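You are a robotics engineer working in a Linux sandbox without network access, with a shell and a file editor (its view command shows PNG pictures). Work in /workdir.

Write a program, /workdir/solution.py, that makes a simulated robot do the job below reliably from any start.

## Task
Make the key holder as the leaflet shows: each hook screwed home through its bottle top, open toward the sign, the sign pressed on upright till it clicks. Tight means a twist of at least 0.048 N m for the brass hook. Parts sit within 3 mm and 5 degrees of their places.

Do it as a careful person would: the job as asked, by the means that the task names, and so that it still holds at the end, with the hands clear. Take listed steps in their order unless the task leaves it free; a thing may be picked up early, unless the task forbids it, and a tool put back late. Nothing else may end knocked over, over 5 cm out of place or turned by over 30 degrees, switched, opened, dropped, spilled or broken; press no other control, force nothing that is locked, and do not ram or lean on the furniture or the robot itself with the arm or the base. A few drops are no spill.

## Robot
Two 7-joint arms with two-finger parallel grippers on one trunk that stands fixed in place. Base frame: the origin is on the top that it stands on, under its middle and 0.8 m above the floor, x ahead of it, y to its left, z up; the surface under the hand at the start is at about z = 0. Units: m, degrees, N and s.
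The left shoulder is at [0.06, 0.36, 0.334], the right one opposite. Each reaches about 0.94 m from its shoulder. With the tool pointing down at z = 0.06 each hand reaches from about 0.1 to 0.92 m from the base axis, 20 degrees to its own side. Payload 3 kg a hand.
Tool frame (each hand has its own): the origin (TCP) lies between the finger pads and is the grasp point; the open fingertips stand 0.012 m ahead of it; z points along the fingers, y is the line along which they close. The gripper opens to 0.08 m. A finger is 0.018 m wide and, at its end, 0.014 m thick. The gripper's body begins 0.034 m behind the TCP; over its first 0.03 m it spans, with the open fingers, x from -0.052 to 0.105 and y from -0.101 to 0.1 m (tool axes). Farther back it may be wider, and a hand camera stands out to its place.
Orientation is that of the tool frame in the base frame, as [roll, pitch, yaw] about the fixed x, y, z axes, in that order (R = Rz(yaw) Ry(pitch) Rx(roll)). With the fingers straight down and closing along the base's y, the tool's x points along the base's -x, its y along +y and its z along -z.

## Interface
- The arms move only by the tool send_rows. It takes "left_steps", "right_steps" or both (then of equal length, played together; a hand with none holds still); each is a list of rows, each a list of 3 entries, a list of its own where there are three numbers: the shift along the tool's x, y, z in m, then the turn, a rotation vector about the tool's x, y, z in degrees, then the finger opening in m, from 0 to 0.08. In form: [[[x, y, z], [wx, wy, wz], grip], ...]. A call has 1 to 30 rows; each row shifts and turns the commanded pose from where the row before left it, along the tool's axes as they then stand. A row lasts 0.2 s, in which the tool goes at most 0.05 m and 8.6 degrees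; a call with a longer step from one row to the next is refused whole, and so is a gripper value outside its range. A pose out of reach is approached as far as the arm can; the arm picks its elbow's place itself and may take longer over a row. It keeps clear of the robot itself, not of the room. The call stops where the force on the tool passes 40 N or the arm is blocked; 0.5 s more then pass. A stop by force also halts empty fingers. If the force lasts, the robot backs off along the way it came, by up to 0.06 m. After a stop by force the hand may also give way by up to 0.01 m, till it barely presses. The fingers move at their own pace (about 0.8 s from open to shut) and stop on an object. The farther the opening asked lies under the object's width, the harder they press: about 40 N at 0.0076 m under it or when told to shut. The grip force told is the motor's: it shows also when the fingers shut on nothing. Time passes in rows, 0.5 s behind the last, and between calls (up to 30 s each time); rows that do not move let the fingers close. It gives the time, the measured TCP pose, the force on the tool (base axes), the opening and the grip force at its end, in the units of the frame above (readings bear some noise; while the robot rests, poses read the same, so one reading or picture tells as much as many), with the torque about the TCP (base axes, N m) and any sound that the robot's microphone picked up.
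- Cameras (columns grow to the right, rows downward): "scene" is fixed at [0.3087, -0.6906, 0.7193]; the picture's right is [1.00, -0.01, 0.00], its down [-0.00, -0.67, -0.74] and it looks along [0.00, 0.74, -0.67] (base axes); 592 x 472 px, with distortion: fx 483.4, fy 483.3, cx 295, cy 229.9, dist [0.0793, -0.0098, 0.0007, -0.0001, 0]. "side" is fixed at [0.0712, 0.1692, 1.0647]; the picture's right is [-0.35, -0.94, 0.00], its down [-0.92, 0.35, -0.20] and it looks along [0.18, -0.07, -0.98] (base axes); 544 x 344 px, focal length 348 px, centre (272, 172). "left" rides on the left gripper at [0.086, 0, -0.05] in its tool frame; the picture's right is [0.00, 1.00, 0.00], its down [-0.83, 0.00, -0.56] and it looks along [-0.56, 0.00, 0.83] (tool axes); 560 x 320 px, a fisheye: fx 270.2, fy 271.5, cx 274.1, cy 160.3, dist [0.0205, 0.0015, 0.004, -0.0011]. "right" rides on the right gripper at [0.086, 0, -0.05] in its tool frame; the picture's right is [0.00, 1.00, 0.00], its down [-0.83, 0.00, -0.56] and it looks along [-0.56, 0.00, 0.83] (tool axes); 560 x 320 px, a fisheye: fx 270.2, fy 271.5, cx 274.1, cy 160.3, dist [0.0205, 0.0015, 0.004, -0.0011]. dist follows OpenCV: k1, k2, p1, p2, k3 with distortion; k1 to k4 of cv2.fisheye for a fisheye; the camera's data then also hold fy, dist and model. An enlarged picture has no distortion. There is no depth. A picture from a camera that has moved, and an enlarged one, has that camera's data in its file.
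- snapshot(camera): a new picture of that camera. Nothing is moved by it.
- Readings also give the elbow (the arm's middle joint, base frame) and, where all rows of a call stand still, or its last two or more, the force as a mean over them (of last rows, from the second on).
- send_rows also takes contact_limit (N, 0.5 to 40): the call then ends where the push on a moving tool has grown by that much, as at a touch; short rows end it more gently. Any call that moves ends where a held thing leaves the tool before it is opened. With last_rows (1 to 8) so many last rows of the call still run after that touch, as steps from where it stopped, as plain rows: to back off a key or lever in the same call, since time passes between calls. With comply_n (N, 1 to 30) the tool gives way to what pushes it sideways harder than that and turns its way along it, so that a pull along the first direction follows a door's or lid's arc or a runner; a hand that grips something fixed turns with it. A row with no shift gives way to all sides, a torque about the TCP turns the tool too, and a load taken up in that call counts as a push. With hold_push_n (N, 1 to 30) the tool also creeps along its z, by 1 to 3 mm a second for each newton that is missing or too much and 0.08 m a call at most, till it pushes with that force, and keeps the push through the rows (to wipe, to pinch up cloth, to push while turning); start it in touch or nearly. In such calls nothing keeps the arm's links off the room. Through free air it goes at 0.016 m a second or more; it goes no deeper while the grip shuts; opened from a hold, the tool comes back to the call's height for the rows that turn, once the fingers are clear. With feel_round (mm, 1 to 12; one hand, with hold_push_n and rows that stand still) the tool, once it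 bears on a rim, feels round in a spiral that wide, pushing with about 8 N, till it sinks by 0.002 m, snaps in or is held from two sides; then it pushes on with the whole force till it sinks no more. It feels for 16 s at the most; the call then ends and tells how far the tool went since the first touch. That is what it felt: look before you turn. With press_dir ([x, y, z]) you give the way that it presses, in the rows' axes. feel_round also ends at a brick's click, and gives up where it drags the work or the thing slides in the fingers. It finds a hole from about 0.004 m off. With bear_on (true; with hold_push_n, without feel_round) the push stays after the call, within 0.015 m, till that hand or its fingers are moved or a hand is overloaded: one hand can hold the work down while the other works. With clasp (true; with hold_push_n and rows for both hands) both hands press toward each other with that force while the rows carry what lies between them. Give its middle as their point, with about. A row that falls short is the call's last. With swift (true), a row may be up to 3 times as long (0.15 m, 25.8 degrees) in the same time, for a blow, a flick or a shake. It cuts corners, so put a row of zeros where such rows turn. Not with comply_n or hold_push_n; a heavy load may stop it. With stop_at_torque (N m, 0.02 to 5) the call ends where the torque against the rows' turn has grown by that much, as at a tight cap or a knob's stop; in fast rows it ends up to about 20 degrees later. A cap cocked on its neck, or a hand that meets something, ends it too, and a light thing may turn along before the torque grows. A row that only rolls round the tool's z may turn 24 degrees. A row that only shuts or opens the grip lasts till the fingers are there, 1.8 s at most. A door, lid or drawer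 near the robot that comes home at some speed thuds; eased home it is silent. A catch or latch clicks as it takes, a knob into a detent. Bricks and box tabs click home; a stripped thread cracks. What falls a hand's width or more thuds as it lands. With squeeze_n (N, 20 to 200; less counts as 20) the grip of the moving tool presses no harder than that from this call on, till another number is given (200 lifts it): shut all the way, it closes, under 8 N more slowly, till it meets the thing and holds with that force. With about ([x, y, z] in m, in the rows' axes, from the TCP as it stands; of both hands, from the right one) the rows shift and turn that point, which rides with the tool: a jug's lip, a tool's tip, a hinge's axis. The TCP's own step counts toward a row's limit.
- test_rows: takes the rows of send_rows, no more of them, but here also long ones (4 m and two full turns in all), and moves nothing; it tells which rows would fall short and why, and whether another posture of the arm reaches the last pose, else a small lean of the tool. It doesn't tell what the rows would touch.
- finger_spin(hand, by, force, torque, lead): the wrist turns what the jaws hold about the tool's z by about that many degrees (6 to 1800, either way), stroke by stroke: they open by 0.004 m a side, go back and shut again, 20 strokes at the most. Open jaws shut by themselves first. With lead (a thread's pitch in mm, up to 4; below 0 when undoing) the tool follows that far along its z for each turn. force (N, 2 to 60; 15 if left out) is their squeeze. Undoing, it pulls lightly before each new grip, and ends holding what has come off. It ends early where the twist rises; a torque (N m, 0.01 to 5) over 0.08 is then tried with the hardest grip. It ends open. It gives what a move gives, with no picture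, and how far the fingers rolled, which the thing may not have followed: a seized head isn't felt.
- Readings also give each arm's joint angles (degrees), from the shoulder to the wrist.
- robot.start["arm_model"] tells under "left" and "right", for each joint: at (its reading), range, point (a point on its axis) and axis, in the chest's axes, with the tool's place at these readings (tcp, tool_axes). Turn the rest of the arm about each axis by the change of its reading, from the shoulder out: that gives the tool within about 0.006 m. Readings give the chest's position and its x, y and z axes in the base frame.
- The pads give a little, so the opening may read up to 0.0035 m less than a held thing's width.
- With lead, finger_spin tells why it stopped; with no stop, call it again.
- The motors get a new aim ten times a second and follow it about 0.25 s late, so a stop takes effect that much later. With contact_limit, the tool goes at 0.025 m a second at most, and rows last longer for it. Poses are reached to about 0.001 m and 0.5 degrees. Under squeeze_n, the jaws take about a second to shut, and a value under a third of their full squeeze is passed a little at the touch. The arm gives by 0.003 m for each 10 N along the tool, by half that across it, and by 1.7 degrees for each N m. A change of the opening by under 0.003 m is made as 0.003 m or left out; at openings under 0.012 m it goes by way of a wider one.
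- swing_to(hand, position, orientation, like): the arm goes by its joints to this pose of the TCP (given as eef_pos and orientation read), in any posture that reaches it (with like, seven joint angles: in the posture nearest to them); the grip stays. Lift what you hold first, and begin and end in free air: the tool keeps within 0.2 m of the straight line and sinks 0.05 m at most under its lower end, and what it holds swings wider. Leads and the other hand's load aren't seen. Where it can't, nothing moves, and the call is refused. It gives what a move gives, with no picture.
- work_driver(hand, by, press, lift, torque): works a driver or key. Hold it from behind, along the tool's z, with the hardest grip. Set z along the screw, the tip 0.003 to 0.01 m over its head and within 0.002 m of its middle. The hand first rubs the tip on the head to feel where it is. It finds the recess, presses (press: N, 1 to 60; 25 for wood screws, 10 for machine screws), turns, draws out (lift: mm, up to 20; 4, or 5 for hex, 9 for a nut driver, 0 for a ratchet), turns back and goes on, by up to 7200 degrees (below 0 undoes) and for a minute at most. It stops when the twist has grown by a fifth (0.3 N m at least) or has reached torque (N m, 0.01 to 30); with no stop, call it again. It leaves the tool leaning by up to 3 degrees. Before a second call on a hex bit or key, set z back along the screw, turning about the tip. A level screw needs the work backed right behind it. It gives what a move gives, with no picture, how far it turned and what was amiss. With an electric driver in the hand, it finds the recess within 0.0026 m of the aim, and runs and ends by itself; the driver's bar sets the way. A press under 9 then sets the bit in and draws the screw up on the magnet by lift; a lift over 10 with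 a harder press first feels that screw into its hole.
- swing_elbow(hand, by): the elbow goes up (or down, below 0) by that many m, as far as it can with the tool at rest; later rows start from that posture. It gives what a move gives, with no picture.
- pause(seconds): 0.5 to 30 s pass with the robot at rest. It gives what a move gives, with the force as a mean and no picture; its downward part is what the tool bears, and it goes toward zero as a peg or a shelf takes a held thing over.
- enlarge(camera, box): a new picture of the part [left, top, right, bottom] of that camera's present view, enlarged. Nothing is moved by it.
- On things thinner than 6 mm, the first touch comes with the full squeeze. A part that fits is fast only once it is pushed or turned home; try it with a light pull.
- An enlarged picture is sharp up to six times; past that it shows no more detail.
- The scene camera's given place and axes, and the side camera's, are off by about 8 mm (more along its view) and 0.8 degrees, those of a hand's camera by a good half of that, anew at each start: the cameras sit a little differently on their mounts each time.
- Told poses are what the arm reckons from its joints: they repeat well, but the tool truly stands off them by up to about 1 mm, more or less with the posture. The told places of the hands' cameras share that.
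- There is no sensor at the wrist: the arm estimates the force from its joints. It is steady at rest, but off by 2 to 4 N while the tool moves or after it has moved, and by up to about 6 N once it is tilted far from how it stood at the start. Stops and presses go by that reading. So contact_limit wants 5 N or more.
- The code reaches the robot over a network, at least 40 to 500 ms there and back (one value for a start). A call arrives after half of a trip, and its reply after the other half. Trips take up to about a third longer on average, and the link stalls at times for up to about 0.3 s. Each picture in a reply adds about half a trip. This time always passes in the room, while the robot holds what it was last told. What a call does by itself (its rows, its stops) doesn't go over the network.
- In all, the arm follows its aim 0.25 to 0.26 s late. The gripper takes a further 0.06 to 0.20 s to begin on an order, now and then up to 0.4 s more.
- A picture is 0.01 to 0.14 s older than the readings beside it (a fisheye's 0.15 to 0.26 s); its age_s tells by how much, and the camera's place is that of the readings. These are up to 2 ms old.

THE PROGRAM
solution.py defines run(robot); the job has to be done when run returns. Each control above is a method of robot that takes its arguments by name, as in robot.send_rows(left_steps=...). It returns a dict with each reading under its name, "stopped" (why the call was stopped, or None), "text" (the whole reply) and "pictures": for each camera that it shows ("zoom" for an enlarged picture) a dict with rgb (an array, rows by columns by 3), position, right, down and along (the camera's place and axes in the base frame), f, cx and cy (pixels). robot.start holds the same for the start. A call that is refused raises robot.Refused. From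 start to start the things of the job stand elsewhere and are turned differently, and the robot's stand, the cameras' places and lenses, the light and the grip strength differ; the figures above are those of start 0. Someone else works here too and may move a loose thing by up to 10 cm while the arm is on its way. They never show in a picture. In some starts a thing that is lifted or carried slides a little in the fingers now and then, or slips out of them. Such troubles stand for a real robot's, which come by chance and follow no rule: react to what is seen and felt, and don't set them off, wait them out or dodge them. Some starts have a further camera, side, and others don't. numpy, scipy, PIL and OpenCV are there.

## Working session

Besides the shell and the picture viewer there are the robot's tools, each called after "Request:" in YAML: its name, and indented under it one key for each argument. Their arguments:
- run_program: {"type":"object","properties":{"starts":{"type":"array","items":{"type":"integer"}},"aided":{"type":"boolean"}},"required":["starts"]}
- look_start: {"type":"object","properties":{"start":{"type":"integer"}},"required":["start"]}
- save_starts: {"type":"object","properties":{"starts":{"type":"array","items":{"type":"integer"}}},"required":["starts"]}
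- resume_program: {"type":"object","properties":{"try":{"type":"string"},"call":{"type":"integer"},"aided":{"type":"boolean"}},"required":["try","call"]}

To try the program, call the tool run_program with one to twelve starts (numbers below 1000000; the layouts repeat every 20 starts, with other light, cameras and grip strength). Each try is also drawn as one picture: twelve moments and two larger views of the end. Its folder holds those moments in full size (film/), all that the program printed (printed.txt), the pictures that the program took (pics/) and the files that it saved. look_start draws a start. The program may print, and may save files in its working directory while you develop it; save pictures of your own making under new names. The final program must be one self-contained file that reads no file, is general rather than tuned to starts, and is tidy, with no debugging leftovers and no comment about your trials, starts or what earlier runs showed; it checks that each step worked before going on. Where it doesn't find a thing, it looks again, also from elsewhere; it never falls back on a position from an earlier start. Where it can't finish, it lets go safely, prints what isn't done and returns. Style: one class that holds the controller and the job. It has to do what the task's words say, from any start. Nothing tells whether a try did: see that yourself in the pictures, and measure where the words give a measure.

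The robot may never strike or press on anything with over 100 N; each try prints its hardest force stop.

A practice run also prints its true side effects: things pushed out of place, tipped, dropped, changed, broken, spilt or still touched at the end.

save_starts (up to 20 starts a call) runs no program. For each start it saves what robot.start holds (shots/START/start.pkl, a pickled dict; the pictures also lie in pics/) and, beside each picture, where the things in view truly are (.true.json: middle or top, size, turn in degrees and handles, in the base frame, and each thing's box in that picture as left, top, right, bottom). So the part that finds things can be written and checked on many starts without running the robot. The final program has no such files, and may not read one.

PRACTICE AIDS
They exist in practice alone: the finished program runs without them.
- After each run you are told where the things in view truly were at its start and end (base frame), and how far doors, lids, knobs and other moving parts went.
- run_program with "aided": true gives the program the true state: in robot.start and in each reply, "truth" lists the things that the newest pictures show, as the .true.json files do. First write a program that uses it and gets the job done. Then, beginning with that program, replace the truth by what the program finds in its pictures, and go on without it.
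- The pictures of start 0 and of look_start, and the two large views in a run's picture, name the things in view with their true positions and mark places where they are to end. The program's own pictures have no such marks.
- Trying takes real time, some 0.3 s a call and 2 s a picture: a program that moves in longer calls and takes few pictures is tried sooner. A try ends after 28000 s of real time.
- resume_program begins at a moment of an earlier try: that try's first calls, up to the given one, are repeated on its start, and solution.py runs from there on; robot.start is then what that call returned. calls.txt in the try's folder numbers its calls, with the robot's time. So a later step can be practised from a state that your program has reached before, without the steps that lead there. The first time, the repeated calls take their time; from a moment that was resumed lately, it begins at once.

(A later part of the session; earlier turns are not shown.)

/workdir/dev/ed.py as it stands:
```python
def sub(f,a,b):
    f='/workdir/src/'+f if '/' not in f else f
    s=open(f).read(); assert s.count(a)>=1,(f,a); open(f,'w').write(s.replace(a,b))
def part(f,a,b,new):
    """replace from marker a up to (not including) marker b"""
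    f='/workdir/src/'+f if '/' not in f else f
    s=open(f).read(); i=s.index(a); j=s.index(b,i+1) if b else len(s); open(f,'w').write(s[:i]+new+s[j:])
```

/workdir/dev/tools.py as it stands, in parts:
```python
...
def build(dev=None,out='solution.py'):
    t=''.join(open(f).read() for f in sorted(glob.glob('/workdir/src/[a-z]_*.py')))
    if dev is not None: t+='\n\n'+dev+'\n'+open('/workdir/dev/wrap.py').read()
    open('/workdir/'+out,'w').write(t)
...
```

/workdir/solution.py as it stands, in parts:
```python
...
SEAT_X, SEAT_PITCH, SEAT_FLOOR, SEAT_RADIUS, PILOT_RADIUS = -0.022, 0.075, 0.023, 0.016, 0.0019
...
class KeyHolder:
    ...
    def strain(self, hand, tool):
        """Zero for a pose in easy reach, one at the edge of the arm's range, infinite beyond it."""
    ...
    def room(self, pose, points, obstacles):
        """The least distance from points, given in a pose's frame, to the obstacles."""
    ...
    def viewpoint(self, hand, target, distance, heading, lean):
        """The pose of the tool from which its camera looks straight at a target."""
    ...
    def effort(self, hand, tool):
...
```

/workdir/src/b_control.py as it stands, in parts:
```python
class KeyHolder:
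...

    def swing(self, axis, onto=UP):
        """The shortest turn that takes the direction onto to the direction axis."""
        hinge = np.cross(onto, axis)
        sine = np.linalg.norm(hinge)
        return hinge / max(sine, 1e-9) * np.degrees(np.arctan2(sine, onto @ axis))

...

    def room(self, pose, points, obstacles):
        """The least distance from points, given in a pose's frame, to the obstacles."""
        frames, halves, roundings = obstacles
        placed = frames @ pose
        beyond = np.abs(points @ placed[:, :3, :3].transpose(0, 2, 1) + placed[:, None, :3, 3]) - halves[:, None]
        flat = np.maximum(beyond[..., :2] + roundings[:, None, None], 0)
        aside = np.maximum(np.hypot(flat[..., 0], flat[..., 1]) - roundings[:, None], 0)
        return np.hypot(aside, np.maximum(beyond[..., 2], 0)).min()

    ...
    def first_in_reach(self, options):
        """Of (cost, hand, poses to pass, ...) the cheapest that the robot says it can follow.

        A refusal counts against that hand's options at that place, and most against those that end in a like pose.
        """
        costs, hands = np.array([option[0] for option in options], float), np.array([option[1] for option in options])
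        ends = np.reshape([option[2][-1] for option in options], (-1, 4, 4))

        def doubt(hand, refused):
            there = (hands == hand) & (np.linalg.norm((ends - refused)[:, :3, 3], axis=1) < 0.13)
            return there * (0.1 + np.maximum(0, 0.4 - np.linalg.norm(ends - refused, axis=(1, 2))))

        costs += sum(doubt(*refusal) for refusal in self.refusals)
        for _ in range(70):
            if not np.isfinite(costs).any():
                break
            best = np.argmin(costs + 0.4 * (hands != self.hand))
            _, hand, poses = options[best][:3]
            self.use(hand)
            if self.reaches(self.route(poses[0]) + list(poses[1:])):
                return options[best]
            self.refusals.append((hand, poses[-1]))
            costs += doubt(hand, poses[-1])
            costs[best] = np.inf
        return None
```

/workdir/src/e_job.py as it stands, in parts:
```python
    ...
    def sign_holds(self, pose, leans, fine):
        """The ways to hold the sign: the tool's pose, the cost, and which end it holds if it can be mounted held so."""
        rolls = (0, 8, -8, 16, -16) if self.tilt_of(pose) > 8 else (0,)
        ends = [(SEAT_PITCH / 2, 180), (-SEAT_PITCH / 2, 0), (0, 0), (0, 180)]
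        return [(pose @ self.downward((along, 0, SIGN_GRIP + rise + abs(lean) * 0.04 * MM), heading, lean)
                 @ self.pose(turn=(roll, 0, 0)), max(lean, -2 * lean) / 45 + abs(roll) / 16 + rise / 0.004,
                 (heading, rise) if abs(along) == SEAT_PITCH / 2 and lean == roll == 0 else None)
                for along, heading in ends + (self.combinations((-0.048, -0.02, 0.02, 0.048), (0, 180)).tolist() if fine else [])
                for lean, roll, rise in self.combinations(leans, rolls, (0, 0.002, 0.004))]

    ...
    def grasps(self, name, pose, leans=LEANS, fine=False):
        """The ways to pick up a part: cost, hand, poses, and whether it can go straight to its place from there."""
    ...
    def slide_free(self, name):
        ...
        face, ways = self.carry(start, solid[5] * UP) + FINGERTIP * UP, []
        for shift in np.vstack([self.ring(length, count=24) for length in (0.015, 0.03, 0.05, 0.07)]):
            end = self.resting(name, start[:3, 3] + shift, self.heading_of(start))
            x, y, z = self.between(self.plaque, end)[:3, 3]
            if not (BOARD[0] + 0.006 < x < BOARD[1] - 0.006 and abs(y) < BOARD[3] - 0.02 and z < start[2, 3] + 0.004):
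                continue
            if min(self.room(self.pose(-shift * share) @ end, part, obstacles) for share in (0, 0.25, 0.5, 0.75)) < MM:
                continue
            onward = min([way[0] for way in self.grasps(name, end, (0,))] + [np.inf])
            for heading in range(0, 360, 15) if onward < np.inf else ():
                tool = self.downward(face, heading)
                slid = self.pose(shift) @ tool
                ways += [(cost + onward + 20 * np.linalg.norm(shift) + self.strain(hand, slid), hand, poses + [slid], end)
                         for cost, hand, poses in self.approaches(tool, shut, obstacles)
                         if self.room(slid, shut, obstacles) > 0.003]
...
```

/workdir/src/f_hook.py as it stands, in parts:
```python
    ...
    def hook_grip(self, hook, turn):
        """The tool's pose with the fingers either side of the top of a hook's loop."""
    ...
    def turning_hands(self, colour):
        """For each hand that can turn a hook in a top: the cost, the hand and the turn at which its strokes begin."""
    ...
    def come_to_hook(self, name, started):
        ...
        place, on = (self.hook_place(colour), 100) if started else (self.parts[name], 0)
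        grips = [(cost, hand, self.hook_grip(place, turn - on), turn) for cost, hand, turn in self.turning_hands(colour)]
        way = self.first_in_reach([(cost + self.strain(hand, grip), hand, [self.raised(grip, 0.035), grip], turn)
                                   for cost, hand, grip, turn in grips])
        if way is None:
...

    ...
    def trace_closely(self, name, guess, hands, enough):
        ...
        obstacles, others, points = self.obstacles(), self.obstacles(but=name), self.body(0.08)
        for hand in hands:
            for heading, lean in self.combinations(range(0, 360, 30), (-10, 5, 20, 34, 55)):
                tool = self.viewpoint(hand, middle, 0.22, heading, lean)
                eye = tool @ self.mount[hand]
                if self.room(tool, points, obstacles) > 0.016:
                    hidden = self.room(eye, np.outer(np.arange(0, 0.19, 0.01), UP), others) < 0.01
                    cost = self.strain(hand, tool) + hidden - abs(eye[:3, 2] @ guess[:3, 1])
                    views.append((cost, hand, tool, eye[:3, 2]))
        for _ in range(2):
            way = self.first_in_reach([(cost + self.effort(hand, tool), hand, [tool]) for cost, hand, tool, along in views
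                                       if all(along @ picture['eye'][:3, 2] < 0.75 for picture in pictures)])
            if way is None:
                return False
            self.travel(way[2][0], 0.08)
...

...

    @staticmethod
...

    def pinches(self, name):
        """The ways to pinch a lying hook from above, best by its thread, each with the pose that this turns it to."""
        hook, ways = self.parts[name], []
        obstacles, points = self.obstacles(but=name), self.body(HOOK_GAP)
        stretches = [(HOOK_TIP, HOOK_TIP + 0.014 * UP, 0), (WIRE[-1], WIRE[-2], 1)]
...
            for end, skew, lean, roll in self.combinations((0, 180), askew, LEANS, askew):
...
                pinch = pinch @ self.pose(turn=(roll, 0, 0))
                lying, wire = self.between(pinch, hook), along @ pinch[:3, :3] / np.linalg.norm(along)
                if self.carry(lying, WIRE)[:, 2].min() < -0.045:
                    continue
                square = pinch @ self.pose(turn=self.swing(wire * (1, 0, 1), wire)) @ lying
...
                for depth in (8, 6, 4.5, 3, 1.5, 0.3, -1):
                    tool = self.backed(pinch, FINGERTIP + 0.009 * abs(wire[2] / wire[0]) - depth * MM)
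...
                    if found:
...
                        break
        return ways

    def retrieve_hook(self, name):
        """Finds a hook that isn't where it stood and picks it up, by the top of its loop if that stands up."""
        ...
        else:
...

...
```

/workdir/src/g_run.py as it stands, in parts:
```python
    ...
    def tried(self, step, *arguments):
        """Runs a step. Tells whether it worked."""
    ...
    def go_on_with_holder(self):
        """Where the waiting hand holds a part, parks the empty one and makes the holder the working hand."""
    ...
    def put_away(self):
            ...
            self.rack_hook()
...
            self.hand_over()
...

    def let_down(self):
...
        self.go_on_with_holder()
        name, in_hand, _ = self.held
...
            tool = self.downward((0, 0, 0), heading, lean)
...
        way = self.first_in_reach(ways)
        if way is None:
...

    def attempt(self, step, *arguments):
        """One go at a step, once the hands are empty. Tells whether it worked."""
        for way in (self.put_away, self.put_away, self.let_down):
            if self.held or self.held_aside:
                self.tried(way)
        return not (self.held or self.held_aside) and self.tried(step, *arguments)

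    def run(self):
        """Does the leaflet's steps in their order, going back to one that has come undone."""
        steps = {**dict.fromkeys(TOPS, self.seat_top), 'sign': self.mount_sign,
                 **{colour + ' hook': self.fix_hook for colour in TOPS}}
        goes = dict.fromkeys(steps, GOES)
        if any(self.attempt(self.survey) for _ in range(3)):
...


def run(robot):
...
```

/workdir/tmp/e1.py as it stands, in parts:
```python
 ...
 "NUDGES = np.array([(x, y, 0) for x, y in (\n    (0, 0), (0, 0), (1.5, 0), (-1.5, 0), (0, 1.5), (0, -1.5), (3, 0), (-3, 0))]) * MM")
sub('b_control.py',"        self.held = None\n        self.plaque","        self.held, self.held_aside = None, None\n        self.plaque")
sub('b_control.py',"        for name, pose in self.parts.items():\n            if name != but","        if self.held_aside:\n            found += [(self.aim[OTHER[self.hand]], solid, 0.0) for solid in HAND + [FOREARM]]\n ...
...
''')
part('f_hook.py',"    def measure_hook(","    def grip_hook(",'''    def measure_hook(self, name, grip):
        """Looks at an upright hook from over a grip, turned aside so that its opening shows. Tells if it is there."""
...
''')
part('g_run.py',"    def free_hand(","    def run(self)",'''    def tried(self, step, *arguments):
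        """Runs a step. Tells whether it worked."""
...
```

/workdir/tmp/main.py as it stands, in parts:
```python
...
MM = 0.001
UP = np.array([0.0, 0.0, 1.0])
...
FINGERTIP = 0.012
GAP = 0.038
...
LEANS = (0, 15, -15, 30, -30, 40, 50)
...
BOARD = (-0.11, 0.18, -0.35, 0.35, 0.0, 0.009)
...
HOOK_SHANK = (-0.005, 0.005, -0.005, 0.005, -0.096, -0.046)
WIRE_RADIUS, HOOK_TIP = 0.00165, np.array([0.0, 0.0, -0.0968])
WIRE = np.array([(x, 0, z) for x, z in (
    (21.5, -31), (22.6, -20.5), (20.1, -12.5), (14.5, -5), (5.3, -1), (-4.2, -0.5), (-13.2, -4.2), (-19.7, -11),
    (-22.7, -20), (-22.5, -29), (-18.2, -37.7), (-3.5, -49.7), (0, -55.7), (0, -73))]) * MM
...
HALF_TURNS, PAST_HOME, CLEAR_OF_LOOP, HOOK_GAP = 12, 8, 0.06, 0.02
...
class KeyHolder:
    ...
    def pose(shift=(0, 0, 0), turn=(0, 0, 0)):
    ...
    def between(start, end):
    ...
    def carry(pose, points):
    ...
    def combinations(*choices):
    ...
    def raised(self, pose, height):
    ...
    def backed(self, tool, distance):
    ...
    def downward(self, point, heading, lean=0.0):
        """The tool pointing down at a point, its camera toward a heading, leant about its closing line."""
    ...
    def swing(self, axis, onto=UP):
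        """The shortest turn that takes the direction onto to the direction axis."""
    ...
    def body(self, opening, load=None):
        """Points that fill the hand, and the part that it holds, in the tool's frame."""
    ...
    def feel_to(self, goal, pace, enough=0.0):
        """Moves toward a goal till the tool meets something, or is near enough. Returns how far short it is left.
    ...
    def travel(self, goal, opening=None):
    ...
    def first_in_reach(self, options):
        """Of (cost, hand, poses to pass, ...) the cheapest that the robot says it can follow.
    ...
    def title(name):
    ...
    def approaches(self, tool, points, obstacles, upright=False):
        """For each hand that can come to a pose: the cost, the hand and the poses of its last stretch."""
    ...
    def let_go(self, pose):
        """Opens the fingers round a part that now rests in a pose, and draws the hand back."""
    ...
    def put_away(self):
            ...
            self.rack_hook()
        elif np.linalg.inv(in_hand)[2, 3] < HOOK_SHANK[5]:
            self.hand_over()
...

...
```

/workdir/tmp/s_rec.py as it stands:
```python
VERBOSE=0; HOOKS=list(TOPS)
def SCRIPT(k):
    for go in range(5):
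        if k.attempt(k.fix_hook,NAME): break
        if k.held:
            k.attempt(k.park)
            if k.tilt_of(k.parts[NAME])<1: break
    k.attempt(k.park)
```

```bash
cd /workdir && grep -v " T at \| 5 C at\|shut w" runs/031_start40/log.txt | awk -F'[][]' '$2>1075' | cut -c1-170 | grep -v "put_away\|refused 0 of 1\|other hand" | head -50
python3 - <<'EOF'
import sys; sys.path.insert(0,'/workdir/dev')
from ed import *
part('f_hook.py',"    def pinches(","    def retrieve_hook(",'''    @staticmethod
    def loop_stands_out(in_hand):
        """Whether the other hand can get at the top of the loop of a hook that is held so."""
        return abs(in_hand[0, 3]) > 0.052 and -0.015 < in_hand[2, 3] < 0.055

    def pinches(self, name):
        """The ways to pinch a lying hook from above, best by its thread, each with the pose that this turns it to."""
        hook, ways = self.parts[name], []
        obstacles, points = self.obstacles(but=name), self.body(HOOK_GAP)
        stretches = [(HOOK_TIP, HOOK_TIP + 0.014 * UP, 0), (WIRE[-1], WIRE[-2], 1)]
        for first, last, bother in stretches + [(first, last, 2) for first, last in zip(WIRE[:9], WIRE[1:])]:
            along, askew = hook[:3, :3] @ (first - last), (0, -20, 20) if bother < 2 else (0,)
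            heading = np.degrees(np.arctan2(along[1], along[0]))
            for end, skew, lean, roll in self.combinations((0, 180), askew, LEANS, askew):
                pinch = self.downward(self.carry(hook, (first + last) / 2), heading + end + skew, lean)
                pinch = pinch @ self.pose(turn=(roll, 0, 0))
                lying, wire = self.between(pinch, hook), along @ pinch[:3, :3] / np.linalg.norm(along)
                if self.carry(lying, WIRE)[:, 2].min() < -0.045:
                    continue
                square = pinch @ self.pose(turn=self.swing(wire * (1, 0, 1), wire)) @ lying
                awkward = bother + abs(lean) / 45 + (abs(skew) + abs(roll)) / 20 + end / 120
                for depth in (8, 6, 4.5, 3, 1.5, 0.3, -1):
                    tool = self.backed(pinch, FINGERTIP + 0.009 * abs(wire[2] / wire[0]) - depth * MM)
                    doubt = 2 * max(0.0, 4.5 - depth) + 4 * (not self.loop_stands_out(self.between(tool, square)))
                    found = [(cost + awkward + doubt, hand, [poses[0], self.backed(tool, -2 * MM)], square)
                             for cost, hand, poses in self.approaches(tool, points, obstacles)]
                    if found:
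                        ways += found
                        break
        return ways

''')
sub('g_run.py',"elif np.linalg.inv(in_hand)[2, 3] < HOOK_SHANK[5]:","elif self.loop_stands_out(in_hand):")
part('g_run.py',"    def let_down(","    def attempt(",'''    def let_down(self):
        """Lowers the held part onto an end of the board, as flat as the hand can, and lets go."""
        self.go_on_with_holder()
        name, in_hand, _ = self.held
        obstacles, points, ways = self.obstacles(), self.body(GAP, self.held), []
        middle = self.carry(in_hand, HOOK_TIP / 2 * name.endswith('hook'))
        for y, heading, lean in self.combinations((-0.275, 0.275), range(0, 360, 30), LEANS):
            tool = self.downward((0, 0, 0), heading, lean)
            turned, lowest = self.carry(tool, middle), self.carry(tool, points)[:, 2].min()
            tool[:3, 3] = self.carry(self.plaque, (0.03, y, BOARD[5] + 0.002)) - (*turned[:2], lowest)
            ways += [(cost + 100 * (turned[2] - lowest), hand, poses)
                     for cost, hand, poses in self.approaches(tool, points, obstacles, True) if hand == self.hand]
        way = self.first_in_reach(ways)
        if way is None:
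            raise RuntimeError(f'there is no room to let go of the {self.title(name)}')
        self.travel(way[2][1])
        self.feel_to(self.raised(way[2][2], -0.002), 0.004, enough=0.004)
        self.let_go(self.aim[self.hand] @ in_hand)

''')
EOF
python3 dev/tools.py "NAME='blue hook'
$(cat tmp/s_rec.py)" 031_start40 494 && echo OK
```

```text
[1085]  -- let_down
[1093]     l 15  at [331.5 288.6  82.8] off [ 5.3 -1.9  0.7] F [0.9, -0.6, 0.1] w 0.0046 Tz 0.08 hd 179.2 left hand out of reach, approached as far as the arm can: row 13
[1093] TROUBLE RuntimeError('a pose was out of reach')
[1093] == -> False
[1093] == drop yellow 22
[1096]  #14 hook held (([ 0.1,  0.7, -0.3]), ([-0.5, -0.4, -0.1]), 'tip', ([425.6,   9.8,  10.5]), 'yaw -0.4') share 0.33 ([0.425, 0.01, 0.061], -91.0, 0)
[1103]  took yellow hook left tool tilt 0 hd 180 tcp in hook [ 0. -0. -2.] rel 0 w 0.003
[1108]  #15 hook held (([-1.6,  0.2,  0.8]), ([-0.6, -1. ,  0.6]), 'tip', ([273.5, -22.3,  48.2]), 'yaw 0.2') share 0.42 ([0.425, 0.01, 0.061], -91.0, 0)
[1108]  #16 top yellow held [274.5  10.9  28.5] tilt 0.3 err [ 0.5 -0.1 -0.5] ttilt 0 share 0.95 slid [ 1.7  0.1 -0. ]
[1115] truth [([0.314, -0.295, 0.013], 92, 167.0)]
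[1115] == fix_hook yellow hook call 600
[1121]  #17 hook  (([ 1.1,  0.4, -0.1]), ([-0.4,  1.2,  0.8]), 'tip', ([273.6,  10.6,  15.7]), 'yaw 0.5') share 0.27 ([0.274, 0.161, 0.063], -90.0, 0)
[1265]  #18 hook  (([-0.2,  0.2, -0. ]), ([-0.4,  1.2,  0.7]), 'tip', ([273.5,  10.9,  12.8]), 'yaw 0.4') share 0.29 ([0.425, 0.01, 0.061], -91.0, 0)
[1265] == -> True
[1265] == drop orange 2
[1272]  #19 hook  (([ 0.4,  1.4, -0.5]), ([ -0.5,  -0.5, -14.2]), 'tip', ([426.3,  85.4,  10.3]), 'yaw -14.6') share 0.28 ([0.425, 0.085, 0.061], -105.0, 0)
[1278]  took orange hook left tool tilt 0 hd 165 tcp in hook [ 0.  0. -2.] rel 0 w 0.003
[1283]  #20 hook held (([-1.4,  0.5,  0.9]), ([-1. , -1.1,  0.4]), 'tip', ([273.6,  52.3,  49.7]), 'yaw -0.3') share 0.37 ([0.274, 0.161, 0.063], -90.0, 0)
[1283]  #21 top orange held [274.7  85.9  28.5] tilt 0.6 err [ 0.7  0.9 -0.5] ttilt 0 share 0.93 slid [ 1.5  0.1 -0. ]
[1292] truth [([0.314, -0.295, 0.013], 92, 167.0)]
[1292] == fix_hook orange hook call 665
[1298]  #22 hook  (([ 0.7,  0.6, -0.1]), ([-0.5,  1.2, -0.2]), 'tip', ([273.3,  85.7,  15.7]), 'yaw -0.5') share 0.36 ([0.274, 0.161, 0.063], -90.0, 0)
[1450]  #23 hook  (([ 0.4,  0. , -0.1]), ([-0.5,  1.2, -0.2]), 'tip', ([273.8,  85.8,  12.8]), 'yaw -0.5') share 0.28 ([0.274, 0.161, 0.063], -90.0, 0)
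[1450] == -> True
[1450] == park call 715
[1457] == -> True
OK
```

Request:
resume_program:
  try: "031_start40"
  call: 494
  aided: true

```text
start 40: the program ran to its end; ended at 1123 s after 110 calls; force stops 1, the hardest at 40 N; side effects: none; picture: runs/032_start40/film.png
truly, at the start (base frame, m): drilled red top middle [0.417, 0.331, 0.015], turned 70.0 degrees; drilled orange top middle [0.335, 0.367, 0.012], turned -54.0 degrees; drilled yellow top middle [0.199, 0.3, 0.015], turned -75.0 degrees; drilled green top middle [0.202, 0.217, 0.015], turned 52.0 degrees; drilled blue top middle [0.329, 0.286, 0.015], turned 120.0 degrees; brass hook middle [0.425, 0.16, 0.061], turned -90.0 degrees; brass hook middle [0.425, 0.085, 0.061], turned -90.0 degrees; brass hook middle [0.425, 0.01, 0.061], turned -90.0 degrees; brass hook middle [0.425, -0.065, 0.061], turned -90.0 degrees; brass hook middle [0.425, -0.14, 0.061], turned -90.0 degrees; white sign middle [0.27, -0.3, 0.016], turned -152.0 degrees; key holder leaflet middle [0.661, 0.158, 0.133], turned -78.0 degrees; key holder board middle [0.33, 0.01, 0.017], turned -90.0 degrees; teal plaque middle [0.295, 0.01, 0.022], turned -90.0 degrees; wooden hanger middle [0.668, 0.649, 0.006], turned -88.0 degrees; silver top board middle [0.36, 0.645, 0.024], turned -89.0 degrees
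truly, at the end (base frame, m): drilled red top middle [0.273, 0.161, 0.029], turned 69.0 degrees; drilled orange top middle [0.274, 0.085, 0.029], turned -162.0 degrees; drilled yellow top middle [0.274, 0.011, 0.029], turned -90.0 degrees; drilled green top middle [0.275, -0.064, 0.029], turned 33.0 degrees; drilled blue top middle [0.274, -0.139, 0.029], turned 105.0 degrees; brass hook middle [0.274, 0.161, 0.063], turned -90.0 degrees; brass hook middle [0.425, 0.085, 0.061], turned -105.0 degrees; brass hook middle [0.425, 0.01, 0.061], turned -91.0 degrees; brass hook middle [0.425, -0.065, 0.061], turned -90.0 degrees; brass hook middle [0.425, -0.14, 0.061], turned -91.0 degrees; white sign middle [0.328, 0.011, 0.034], turned -90.0 degrees; bit holder middle [0.57, -0.551, 0.189], turned to 0.0 degrees (shut 0.0, open 360.0); direction switch middle [0.483, -0.509, 0.16], slid to 0.0 (shut 0.0, open 0.008); cordless screwdriver middle [0.488, -0.507, 0.13], turned -28.0 degrees; silver top board middle [0.36, 0.645, 0.024], turned -89.0 degrees; battery pack middle [0.487, -0.507, 0.03], turned -28.0 degrees
truly, parts that move: bit holder turns from 0 (shut) to 360 (open) degrees: 0 at the start, 0 to 0 on the way, 0 at the end; direction switch slides from 0 (shut) to 8 (open) mm: 0 at the start, 0 to 0 on the way, 0 at the end
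[984] TROUBLE RuntimeError("the blue hook doesn't show in the other hand")
[1000] TROUBLE RuntimeError("the blue hook doesn't show in the other hand")
```

```bash
cd /workdir && R=$(ls runs | tail -1); grep -v " T at \| 5 C at\|shut w" runs/$R/log.txt | cut -c1-185 | head -40
```

```text
[912] == fix_hook blue hook call 494
[912]  -- put_away
[923]     l 7 C at [317.3 280.9  24.3] off [-0.1  0.1  0.7] F [-0.5, -0.8, -1.2] w 0.0049 Tz 0.04 hd -150.1 stops so far: 1, the hardest at 40 N STOP 7 (left hand): the force on the too
[928]  #[1] trace [329.7 286.2  11.1] tilt 97 score 0.77 ([0.328, 0.285, 0.013], 92) 
[941]  #[2, 3] trace [328.5 285.3  10.9] tilt 91 score 0.92 ([0.328, 0.285, 0.013], 92) ('moved', ([ 2., -5., -2.]), ([6., 3., 2.]))
[970]  took blue hook right tool tilt 0 hd -155 tcp in hook [ -1. -10. -90.] rel 89 w 0.0019
[972] == -> False
[972] == park call 517
[972]  -- put_away
[977]   refused 1 of 43 ['l [ 0.402 -0.048  0.36 ] t5 [ 0.48 19.94]'] 
[984]   refused 8 of 8 ['l [ 0.357 -0.022  0.36 ] t5 [  0.48 202.3 ]', 'l [ 0.366 -0.012  0.36 ] t5 [  0.48 170.46]'] FAILED
[984] TROUBLE RuntimeError("the blue hook doesn't show in the other hand")
[984]  -- put_away
[1000]   refused 8 of 8 ['l [ 0.357 -0.021  0.361] t5 [  0.48 202.18]', 'l [0.41  0.019 0.35 ] t10 [  0.45 104.38]'] FAILED
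[1000] TROUBLE RuntimeError("the blue hook doesn't show in the other hand")
[1000]  -- let_down
[1015]     r 7 C at [367.8 284.2  25.2] off [ 0.4 -0.6  0.2] F [0.7, -0.1, 2.0] w 0.0019 Tz 0.18 hd -0.1 stops so far: 1, the hardest at 40 N
[1024] == -> True
[1024] == fix_hook blue hook call 552
[1028]  #[4] trace [325.3 289.    2.9] tilt 83 score 0.79 ([0.326, 0.284, 0.013], 92) 
[1040]  #[5, 6] trace [325.7 284.6  12.4] tilt 93 score 0.91 ([0.326, 0.284, 0.013], 92) ('moved', ([-0., -2.,  0.]), ([-10.,   5.,  -1.]))
[1072]  took blue hook right tool tilt 0 hd -0 tcp in hook [  0.  -7. -90.] rel 87 w 0.0019
[1074] == -> False
[1074] == park call 569
[1074]  -- put_away
[1083]   refused 8 of 9 ['l [ 0.356 -0.048  0.36 ] t5 [  0.48 264.28]', 'l [ 0.366 -0.057  0.36 ] t5 [  0.48 293.9 ]'] 
[1088]  #[7, 8] trace [379.1 -33.5 226.3] tilt 45 score 0.87 ([0.379, -0.034, 0.227], 44) ('moved', ([ 1., -0.,  0.]), ([0., 1., 0.]))
[1098]  took blue hook left tool tilt 45 hd 179 tcp in hook [-0. -1. -2.] rel 0 w 0.003
[1107]  #9 hook held (([-0.7,  0.1, -0.4]), ([-0.1, -1.1,  0.5]), 'tip', ([ 426.1, -107.4,   43.3]), 'yaw 0.3') share 0.48 ([0.425, -0.108, 0.093], -90.0, 1)
[1107]   rack hole [1.8 0.8]
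[1115]     l 15 C at [ 426.1 -141.2  106.4] off [-0.3 -1.3  5.4] F [0.6, 0.1, 2.0] w 0.003 Tz 0.16 hd 179.5 stops so far: 1, the hardest at 40 N STOP 15 (left
[1123] == -> True
[1123] == park call 604
[1123] == -> True
```

```bash
cd /workdir && grep "^\[923\]" runs/032_start40/log.txt | cut -c100-420; sed -n '495,502p' runs/032_start40/calls.txt; grep -n "force" runs/032_start40/printed.txt | head; ls runs/032_start40/film | head -20
```

```text
d -150.1 stops so far: 1, the hardest at 40 N STOP 7 (left hand): the force on the tool passed its limit at 40 N (the readings are from after the stop); the commanded pose is now the measured one
495 912.4 s test_rows
496 919.4 s send_rows
497 920.5 s send_rows
498 922.7 s send_rows
499 923.9 s send_rows
500 925.3 s send_rows
501 928.2 s send_rows
502 928.3 s snapshot
00_753s.png
01_793s.png
02_793s.png
03_837s.png
04_881s.png
05_928s.png
06_928s.png
07_977s.png
08_1029s.png
09_1083s.png
10_1083s.png
11_1123s.png
```

```bash
cd /workdir && python3 - <<'EOF'
import sys; sys.path.insert(0,'/workdir/dev')
from ed import *
sub('g_run.py',"(0.03, y, BOARD[5] + 0.002)","(0.03, y, BOARD[5] + 0.004)")
sub('g_run.py',"self.feel_to(self.raised(way[2][2], -0.002), 0.004, enough=0.004)","self.feel_to(way[2][2], 0.002, enough=0.004)")
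part('f_hook.py',"        for hand in hands:\n            for heading, lean","            if way is None:\n                return False\n            self.travel(way[2][0], 0.08)",'''        for hand in hands:
            for distance, heading, lean in self.combinations((0.22, 0.28), range(0, 360, 30), range(-25, 56, 16)):
                tool = self.viewpoint(hand, middle, distance, heading, lean)
                eye = tool @ self.mount[hand]
                if self.room(tool, points, obstacles) > 0.016:
                    hidden = self.room(eye, np.outer(np.arange(0, distance - 0.03, 0.01), UP), others) < 0.01
                    cost = self.strain(hand, tool) + hidden + 4 * distance - abs(eye[:3, 2] @ guess[:3, 1])
                    views.append((cost, hand, tool, eye[:3, 2]))
        for _ in range(2):
            earlier = pictures[0]['eye'][:3, 2] if pictures else np.zeros(3)
            way = self.first_in_reach([(cost + self.effort(hand, tool) + 12 * max(0.0, along @ earlier - 0.72), hand,
                                        [tool]) for cost, hand, tool, along in views])
''')
EOF
python3 dev/tools.py && awk 'length>120{print FILENAME": "FNR": "length}' src/*.py; python3 - <<'EOF'
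import ast,re
s=open('/workdir/solution.py').read(); t=ast.parse(s)
names=[n.id for a in t.body if isinstance(a,ast.Assign) for x in a.targets for n in ast.walk(x) if isinstance(n,ast.Name)]
print('unused constants',[n for n in names if len(re.findall(r'\b%s\b'%n,s))<2])
fs=[f for c in t.body if isinstance(c,ast.ClassDef) for f in c.body if isinstance(f,ast.FunctionDef)]
print('unused methods',[f.name for f in fs if len(re.findall(r'\b%s\b'%f.name,s))<2])
for f in fs:
    used={n.id for n in ast.walk(f) if isinstance(n,ast.Name) and isinstance(n.ctx,ast.Load)}
    st={n.id for n in ast.walk(f) if isinstance(n,ast.Name) and isinstance(n.ctx,ast.Store)}|{a.arg for a in f.args.args}
    if st-used-{'_'}: print(f.name,st-used-{'_'})
print(len(s.split('\n')), re.findall(r'\n\n\n\n',s), [m.start() for m in re.finditer(r'[^\n]\n    (def |@|# ----)',s) if not s[:m.start()+1].endswith(('staticmethod',))][:5])
EOF
python3 -m pyflakes solution.py 2>&1 | head; python3 -m pycodestyle --max-line-length=120 solution.py 2>&1 | head
```

```text
src/e_job.py: 26: 129
src/e_job.py: 131: 122
src/f_hook.py: 43: 121
unused constants []
unused methods ['__init__']
swing {'self'}
room {'self'}
1692 [] [20790]
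python3.13: No module named pyflakes
python3.13: No module named pycodestyle
```

```bash
cd /workdir && python3 - <<'EOF'
import sys; sys.path.insert(0,'/workdir/dev')
from ed import *
sub('e_job.py','''        ends = [(SEAT_PITCH / 2, 180), (-SEAT_PITCH / 2, 0), (0, 0), (0, 180)]
''','''        ends = [(SEAT_PITCH / 2, 180), (-SEAT_PITCH / 2, 0), (0, 0), (0, 180)]
        ends += self.combinations((-0.048, -0.02, 0.02, 0.048), (0, 180)).tolist() if fine else []
''')
sub('e_job.py','''                for along, heading in ends + (self.combinations((-0.048, -0.02, 0.02, 0.048), (0, 180)).tolist() if fine else [])
''','''                for along, heading in ends
''')
sub('e_job.py','''                ways += [(cost + onward + 20 * np.linalg.norm(shift) + self.strain(hand, slid), hand, poses + [slid], end)
''','''                ways += [(cost + onward + self.strain(hand, slid), hand, poses + [slid], end)
''')
sub('e_job.py','''            onward = min([way[0] for way in self.grasps(name, end, (0,))] + [np.inf])
            for heading''','''            onward = min([way[0] for way in self.grasps(name, end, (0,))] + [np.inf]) + 20 * np.linalg.norm(shift)
            for heading''')
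sub('f_hook.py','''        grips = [(cost, hand, self.hook_grip(place, turn - on), turn) for cost, hand, turn in self.turning_hands(colour)]
''','''        grips = [(cost, hand, self.hook_grip(place, turn - on), turn)
                 for cost, hand, turn in self.turning_hands(colour)]
''')
sub('b_control.py',"    def swing(self, axis, onto=UP):","    @staticmethod\n    def swing(axis, onto=UP):")
sub('b_control.py',"    def room(self, pose, points, obstacles):","    @staticmethod\n    def room(pose, points, obstacles):")
sub('b_control.py',"            costs[best] = np.inf\n        return None\n","            costs[best] = np.inf\n        return None\n\n")
EOF
python3 dev/tools.py && awk 'length>120{print FILENAME": "FNR": "length}' src/*.py; python3 - <<'EOF'
import re
s=open('/workdir/solution.py').read()
print(len(s.split('\n')), [s[m.start()-30:m.end()+20] for m in re.finditer(r'[^\n]\n    (def |@|# ----)',s) if not s[:m.start()+1].endswith('staticmethod')], re.findall(r'\n\n\n    ',s))
EOF
sed -n '/# ---- The hooks/,$p' solution.py | sed -n '/def measure_held_hook/,/A hook that has fallen/p' | head -130
```

```text
1697 [] []
    def measure_held_hook(self, also):
        """Finds how the hook lies in the fingers, in a picture that also shows some other points. Returns that."""
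        name, in_hand, width = self.held
        guess = self.aim[self.hand] @ in_hand
        around = self.filled((-0.03, 0.03, -0.01, 0.01, -0.105, 0.0), 1)
        picture = self.photo(np.vstack([self.carry(guess, around), also]))
        moves = self.combinations(0, 0, range(-9, 4, 3), np.arange(-5, 5.1, 0.5), np.arange(-18, 18.1, 0.6), 0)
        hook = self.fit_hook(picture, picture['tool'] @ in_hand, moves, (2, 0.7, 2, 2, 6, 1.5))
        if hook is None:
            raise RuntimeError(f"the {name} doesn't show in the fingers")
        in_hand = self.between(picture['tool'], hook)
        flat = self.pose(turn=np.degrees(np.arctan(in_hand[1, 0] / in_hand[0, 0])) * UP)
        self.held = (name, in_hand @ flat, width)
        return picture

    def top_hole(self, picture, colour):
        top = self.fit_top(picture, colour, self.seat(colour), 0.007, 0, (3, 3, 0.3, 1, 1, 0.01), sunk=True)
        if top is None:
            self.done.discard(colour)
            raise RuntimeError(f"the {colour} top doesn't show in its seat")
        return self.carry(top, TOP_HEIGHT * UP)

    def rack_hole(self, picture, colour):
        mouth = self.carry(self.rack_place(colour), (RACK[5] - HOOK_RACKED) * UP)
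        hole = self.find_hole(picture, mouth, PILOT_RADIUS, 0.005, WOOD)
        if hole is None:
            raise RuntimeError("the rack's hole doesn't show")
        return self.at_height(picture, hole, mouth[2])

    def stand_hook(self, place, find_mouth):
        """Looks at the held hook beside the hole under a place, and lowers it in upright. Returns where it stands."""
        name, place = self.held[0], place.copy()
        aside = self.plaque @ (0, -0.033 * np.sign(self.between(self.plaque, place)[1, 3] or 1), 0.032, 0)
        for nudge in NUDGES:
            self.travel(self.pose(aside[:3]) @ place @ np.linalg.inv(self.held[1]))
            picture = self.measure_held_hook(self.carry(place, self.ring(0.022, -0.078, 8)))
            place[:2, 3] = find_mouth(picture, name.split()[0])[:2]
            goal = place @ self.pose(nudge) @ np.linalg.inv(self.held[1])
            self.parts[name] = place
            self.move(self.raised(goal, 0.032), 0.02)
            self.settle_at(self.raised(goal, 0.024))
            if 0 < self.feel_to(self.raised(goal, -0.005), 0.002, enough=0.007) < 0.0085:
                return place
            self.move(self.raised(goal, 0.032), 0.005, rest=1)
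        raise RuntimeError(f"the {name} doesn't go into its hole")

    def rack_hook(self):
        """Stands the held hook in the rack again, open either way."""
        name, in_hand, _ = self.held
        places = [self.rack_place(name.split()[0]) @ self.pose(turn=turn * UP) for turn in (0, 180)]
        tools = [self.raised(place, 0.032) @ np.linalg.inv(in_hand) for place in places]
        way = self.first_in_reach([(self.strain(self.hand, tool), self.hand, [tool], place)
                                   for tool, place in zip(tools, places)])
        if way is None:
            raise RuntimeError(f"the hand can't bring the {name} to the rack")
        self.let_go(self.stand_hook(way[3], self.rack_hole))

    def start_hook(self, colour):
        """Sets the held hook through its top into the pilot hole, open toward the sign, and starts its thread."""
        name, place = self.held[0], self.stand_hook(self.hook_place(colour), self.top_hole)
        tool = self.aim[self.hand]
        self.follow([place @ self.pose(turn=-angle * UP) @ self.between(place, tool)
                     for angle in np.linspace(0, 180 + PAST_HOME, 24)[1:]])
        self.held = None
        self.parts[name] = place @ self.pose(turn=-(180 + PAST_HOME) * UP)

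    def roll(self, angle):
        """Rows that roll the tool about its own axis."""
        count = int(abs(angle) // 23) + 1
        return [[[0, 0, 0], [0, 0, angle / count], self.opening[self.hand]]] * count

    def twist(self, angle):
        """Turns the gripped hook on by an angle. Tells whether it came to its stop, which forces the fingers apart.

        The torque that the arm reckons can mimic that stop, so a few degrees more are tried after each.
        """
        loose, end = self.width(), self.heading_of(self.aim[self.hand]) - angle

        def left():
            return self.wrapped(self.heading_of(self.aim[self.hand]) - end, 90)

        while left() > 1:
            if self.send(self.roll(left()), stop_at_torque=0.3):
                self.send(self.roll(min(left(), 5)))
            if self.width() > loose + 0.7 * MM:
                return True
        return False

    def screw_home(self, name, turn):
        """Turns a started hook by half turns till it stops. Tells whether it stopped."""
        home = self.pose(self.parts[name][:3, 3], self.heading_of(self.plaque) * UP)
        end = self.hook_grip(self.raised(home, -MM), turn - 180 - PAST_HOME)
        angle = (self.heading_of(self.between(home, self.parts[name])) + PAST_HOME - 2) % 180 + 2
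        self.set_opening(CLEAR_OF_LOOP)
        self.settle_at(end)
        for _ in range(HALF_TURNS + 2):
            self.opening[self.hand] = CLEAR_OF_LOOP
            still = [[0, 0, 0], [0, 0, 0]]
            self.send([still + [CLEAR_OF_LOOP]] + self.rows([end]) + self.roll(-angle) + [still + [0.016]] * 2)
            self.grip_hook(name, 20)
            if self.twist(angle):
                self.parts[name] = self.raised(home, HOOK_HOME - home[2, 3] + self.plaque[2, 3])
                return True
            angle = 180
        return False

    def fix_hook(self, name):
        """One go at screwing a hook home through its top. Tells whether it is tight and seen to face the sign."""
        colour = name.split()[0]
        started = self.near_seat(colour, self.parts[name])
        turn = self.come_to_hook(name, started) if self.tilt_of(self.parts[name]) < 1 else None
        if turn is None:
            self.retrieve_hook(name)
            return False
        if not started:
            grip = self.hook_grip(self.parts[name], turn)
            self.take_hook(name, grip)
            self.move(self.raised(grip, 0.04), 0.005)
            self.start_hook(colour)
        tight = self.screw_home(name, turn)
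        self.set_opening(0.04)
        self.move(self.raised(self.aim[self.hand], 0.035), 0.02)
        seen = self.measure_hook(name, self.hook_grip(self.hook_place(colour), turn - 100))
        return seen and tight and abs(self.heading_of(self.between(self.plaque, self.parts[name]))) < 4

    # ---- A hook that has fallen ----
```

```bash
cd /workdir && python3 - <<'EOF'
import sys; sys.path.insert(0,'/workdir/dev')
from ed import *
sub('f_hook.py',"enough=0.007) < 0.0085:","enough=0.007) < 0.008:")
part('g_run.py',"    def attempt(","    def run(self)",'''    def attempt(self, step, *arguments):
        """One go at a step, once the hands are empty and open. Tells whether it worked."""
        for way in (self.put_away, self.put_away, self.let_down):
            if self.held or self.held_aside:
                self.tried(way)
        if self.held or self.held_aside:
            return False
        if self.hand and self.opening[self.hand] == 0:
            self.tried(self.set_opening, GAP)
        return self.tried(step, *arguments)

''')
EOF
python3 dev/tools.py && python3 -c "import ast;ast.parse(open('solution.py').read())" && sed -n '/A hook that has fallen/,$p' solution.py && cp solution.py tmp/solution_033_clean.py
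```

```text
    # ---- A hook that has fallen ----

    def trace_closely(self, name, guess, hands, enough):
        """Looks from two sides at a hook that may lie in any pose near a guess. Tells whether enough of it shows."""
        middle, views, pictures = self.carry(guess, HOOK_TIP / 2), [], []
        obstacles, others, points = self.obstacles(), self.obstacles(but=name), self.body(0.08)
        for hand in hands:
            for distance, heading, lean in self.combinations((0.22, 0.28), range(0, 360, 30), range(-25, 56, 16)):
                tool = self.viewpoint(hand, middle, distance, heading, lean)
                eye = tool @ self.mount[hand]
                if self.room(tool, points, obstacles) > 0.016:
                    hidden = self.room(eye, np.outer(np.arange(0, distance - 0.03, 0.01), UP), others) < 0.01
                    cost = self.strain(hand, tool) + hidden + 4 * distance - abs(eye[:3, 2] @ guess[:3, 1])
                    views.append((cost, hand, tool, eye[:3, 2]))
        for _ in range(2):
            earlier = pictures[0]['eye'][:3, 2] if pictures else np.zeros(3)
            way = self.first_in_reach([(cost + self.effort(hand, tool) + 12 * max(0.0, along @ earlier - 0.72), hand,
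                                        [tool]) for cost, hand, tool, along in views])
            if way is None:
                return False
            self.travel(way[2][0], 0.08)
            pictures.append(self.photo(self.carry(guess, self.filled((-0.04, 0.04, -0.02, 0.02, -0.11, 0.02), 1))))
        pose, score = self.trace_hook(name, pictures, guess[None], 10)
        if score > enough:
            self.parts[name] = pose
        return score > enough

    def loop_grasps(self, name):
        obstacles, points = self.obstacles(but=name), self.body(HOOK_GAP)
        return [way for turn in (0, 180)
                for way in self.approaches(self.hook_grip(self.parts[name], turn), points, obstacles)]

    @staticmethod
    def loop_stands_out(in_hand):
        """Whether the other hand can get at the top of the loop of a hook that is held so."""
        return abs(in_hand[0, 3]) > 0.052 and -0.015 < in_hand[2, 3] < 0.055

    def pinches(self, name):
        """The ways to pinch a lying hook from above, best by its thread, each with the pose that this turns it to."""
        hook, ways = self.parts[name], []
        obstacles, points = self.obstacles(but=name), self.body(HOOK_GAP)
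        stretches = [(HOOK_TIP, HOOK_TIP + 0.014 * UP, 0), (WIRE[-1], WIRE[-2], 1)]
        for first, last, bother in stretches + [(first, last, 2) for first, last in zip(WIRE[:9], WIRE[1:])]:
            along, askew = hook[:3, :3] @ (first - last), (0, -20, 20) if bother < 2 else (0,)
            heading = np.degrees(np.arctan2(along[1], along[0]))
            for end, skew, lean, roll in self.combinations((0, 180), askew, LEANS, askew):
                pinch = self.downward(self.carry(hook, (first + last) / 2), heading + end + skew, lean)
                pinch = pinch @ self.pose(turn=(roll, 0, 0))
                lying, wire = self.between(pinch, hook), along @ pinch[:3, :3] / np.linalg.norm(along)
                if self.carry(lying, WIRE)[:, 2].min() < -0.045:
                    continue
                square = pinch @ self.pose(turn=self.swing(wire * (1, 0, 1), wire)) @ lying
                awkward = bother + abs(lean) / 45 + (abs(skew) + abs(roll)) / 20 + end / 120
                for depth in (8, 6, 4.5, 3, 1.5, 0.3, -1):
                    tool = self.backed(pinch, FINGERTIP + 0.009 * abs(wire[2] / wire[0]) - depth * MM)
                    doubt = 2 * max(0.0, 4.5 - depth) + 4 * (not self.loop_stands_out(self.between(tool, square)))
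                    found = [(cost + awkward + doubt, hand, [poses[0], self.backed(tool, -2 * MM)], square)
                             for cost, hand, poses in self.approaches(tool, points, obstacles)]
                    if found:
                        ways += found
                        break
        return ways

    def retrieve_hook(self, name):
        """Finds a hook that isn't where it stood and picks it up, by the top of its loop if that stands up."""
        for picture in self.overviews():
            guess, score = self.trace_hook(name, [picture], self.lying_hooks(name, picture), 5)
            if score > 0.55 and self.trace_closely(name, guess, SIDE, 0.68):
                break
        else:
            raise RuntimeError(f'the {name} is nowhere in sight')
        hook = self.parts[name]
        if self.tilt_of(hook) < 5:
            self.parts[name] = self.pose(hook[:3, 3], self.heading_of(hook) * UP)
            return
        way = self.first_in_reach([(*way, hook) for way in self.loop_grasps(name)] + self.pinches(name))
        if way is None:
            raise RuntimeError(f'no hand can get at the {name}')
        _, _, (above, *_, grip), self.parts[name] = way
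        self.travel(above, HOOK_GAP)
        self.take_hook(name, grip)
        self.move(above, 0.008)

    def hand_over(self):
        """Holds out a hook by its shank, has the other hand take it by the loop, and lets go."""
        name, in_hand, _ = self.held
        giver, taker, ways = self.hand, OTHER[self.hand], []
        obstacles, points = self.obstacles(), self.body(HOOK_GAP)
        for aside, tilt, roll in self.combinations(range(-40, 41, 20), (30, 45, 60), range(0, 360, 15)):
            hook = (self.pose(HANDING_OVER, (90 * SIDE[taker] + aside) * UP) @ self.pose(turn=(0, tilt, 0))
                    @ self.pose(turn=roll * UP))
            tool = hook @ np.linalg.inv(in_hand)
            if tool[2, 2] < -0.3 and tool[1, 2] * SIDE[taker] > 0.2 and self.room(tool, points, obstacles) > 0.016:
                taking = min(self.strain(taker, self.hook_grip(hook, turn)) for turn in (0, 180))
                cost = self.strain(giver, tool) + taking + (abs(aside) + abs(tilt - 45) + self.tilt_of(tool) / 2) / 60
                ways.append((cost, giver, [tool]))
        way = self.first_in_reach(ways)
        if way is None:
            raise RuntimeError(f"the hand can't hold out the {name}")
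        self.travel(way[2][0])
        self.parts[name] = self.aim[giver] @ in_hand
        self.switch_to(taker)
        if not self.trace_closely(name, self.parts[name], [taker], 0.5):
            raise RuntimeError(f"the {name} doesn't show in the other hand")
        way = self.first_in_reach([way for way in self.loop_grasps(name) if way[1] == taker])
        if way is None:
            raise RuntimeError(f"the other hand can't take the {name}")
        self.travel(way[2][0], HOOK_GAP)
        self.take_hook(name, way[2][2])
        self.switch_to(giver)
        self.let_go(self.parts[name])

    # ---- The job ----

    @staticmethod
    def note(trouble):
        print(f'A step went wrong: {trouble}')

    def tried(self, step, *arguments):
        """Runs a step. Tells whether it worked."""
        try:
            return step(*arguments)
        except (RuntimeError, self.robot.Refused) as trouble:
            self.note(trouble)
            return False

    def go_on_with_holder(self):
        """Where the waiting hand holds a part, parks the empty one and makes the holder the working hand."""
        if self.held_aside:
            holder = OTHER[self.hand]
            self.park()
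            self.switch_to(holder)

    def put_away(self):
        """Sets the held part where it can be taken anew: a hook in the rack, another part on a free place."""
        self.go_on_with_holder()
        name, in_hand, _ = self.held
        if not name.endswith('hook'):
            self.put_down()
        elif self.tilt_of(in_hand) < 20:
            self.rack_hook()
        elif self.loop_stands_out(in_hand):
            self.hand_over()
            self.go_on_with_holder()
            self.rack_hook()
        else:
            self.let_down()

    def let_down(self):
        """Lowers the held part onto an end of the board, as flat as the hand can, and lets go."""
        self.go_on_with_holder()
        name, in_hand, _ = self.held
        obstacles, points, ways = self.obstacles(), self.body(GAP, self.held), []
        middle = self.carry(in_hand, HOOK_TIP / 2 * name.endswith('hook'))
        for y, heading, lean in self.combinations((-0.275, 0.275), range(0, 360, 30), LEANS):
            tool = self.downward((0, 0, 0), heading, lean)
            turned, lowest = self.carry(tool, middle), self.carry(tool, points)[:, 2].min()
            tool[:3, 3] = self.carry(self.plaque, (0.03, y, BOARD[5] + 0.004)) - (*turned[:2], lowest)
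            ways += [(cost + 100 * (turned[2] - lowest), hand, poses)
                     for cost, hand, poses in self.approaches(tool, points, obstacles, True) if hand == self.hand]
        way = self.first_in_reach(ways)
        if way is None:
            raise RuntimeError(f'there is no room to let go of the {self.title(name)}')
        self.travel(way[2][1])
        self.feel_to(way[2][2], 0.002, enough=0.004)
        self.let_go(self.aim[self.hand] @ in_hand)

    def attempt(self, step, *arguments):
        """One go at a step, once the hands are empty and open. Tells whether it worked."""
        for way in (self.put_away, self.put_away, self.let_down):
            if self.held or self.held_aside:
                self.tried(way)
        if self.held or self.held_aside:
            return False
        if self.hand and self.opening[self.hand] == 0:
            self.tried(self.set_opening, GAP)
        return self.tried(step, *arguments)

    def run(self):
        """Does the leaflet's steps in their order, going back to one that has come undone."""
        steps = {**dict.fromkeys(TOPS, self.seat_top), 'sign': self.mount_sign,
                 **{colour + ' hook': self.fix_hook for colour in TOPS}}
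        goes = dict.fromkeys(steps, GOES)
        if any(self.attempt(self.survey) for _ in range(3)):
            while len(self.done) < len(steps):
                name = next(name for name in steps if name not in self.done)
                if not goes[name]:
                    break
                goes[name] -= 1
                if self.attempt(steps[name], name):
                    self.done.add(name)
                    self.refusals = []
        clear = any(self.attempt(self.park) for _ in range(3))
        undone = [f'the {self.title(name)} is not in place' for name in steps if name not in self.done]
        undone += [] if clear else ['the hands are not clear']
        print('Not done: ' + '; '.join(undone) + '.' if undone else 'The key holder is made.')


def run(robot):
    KeyHolder(robot).run()
```

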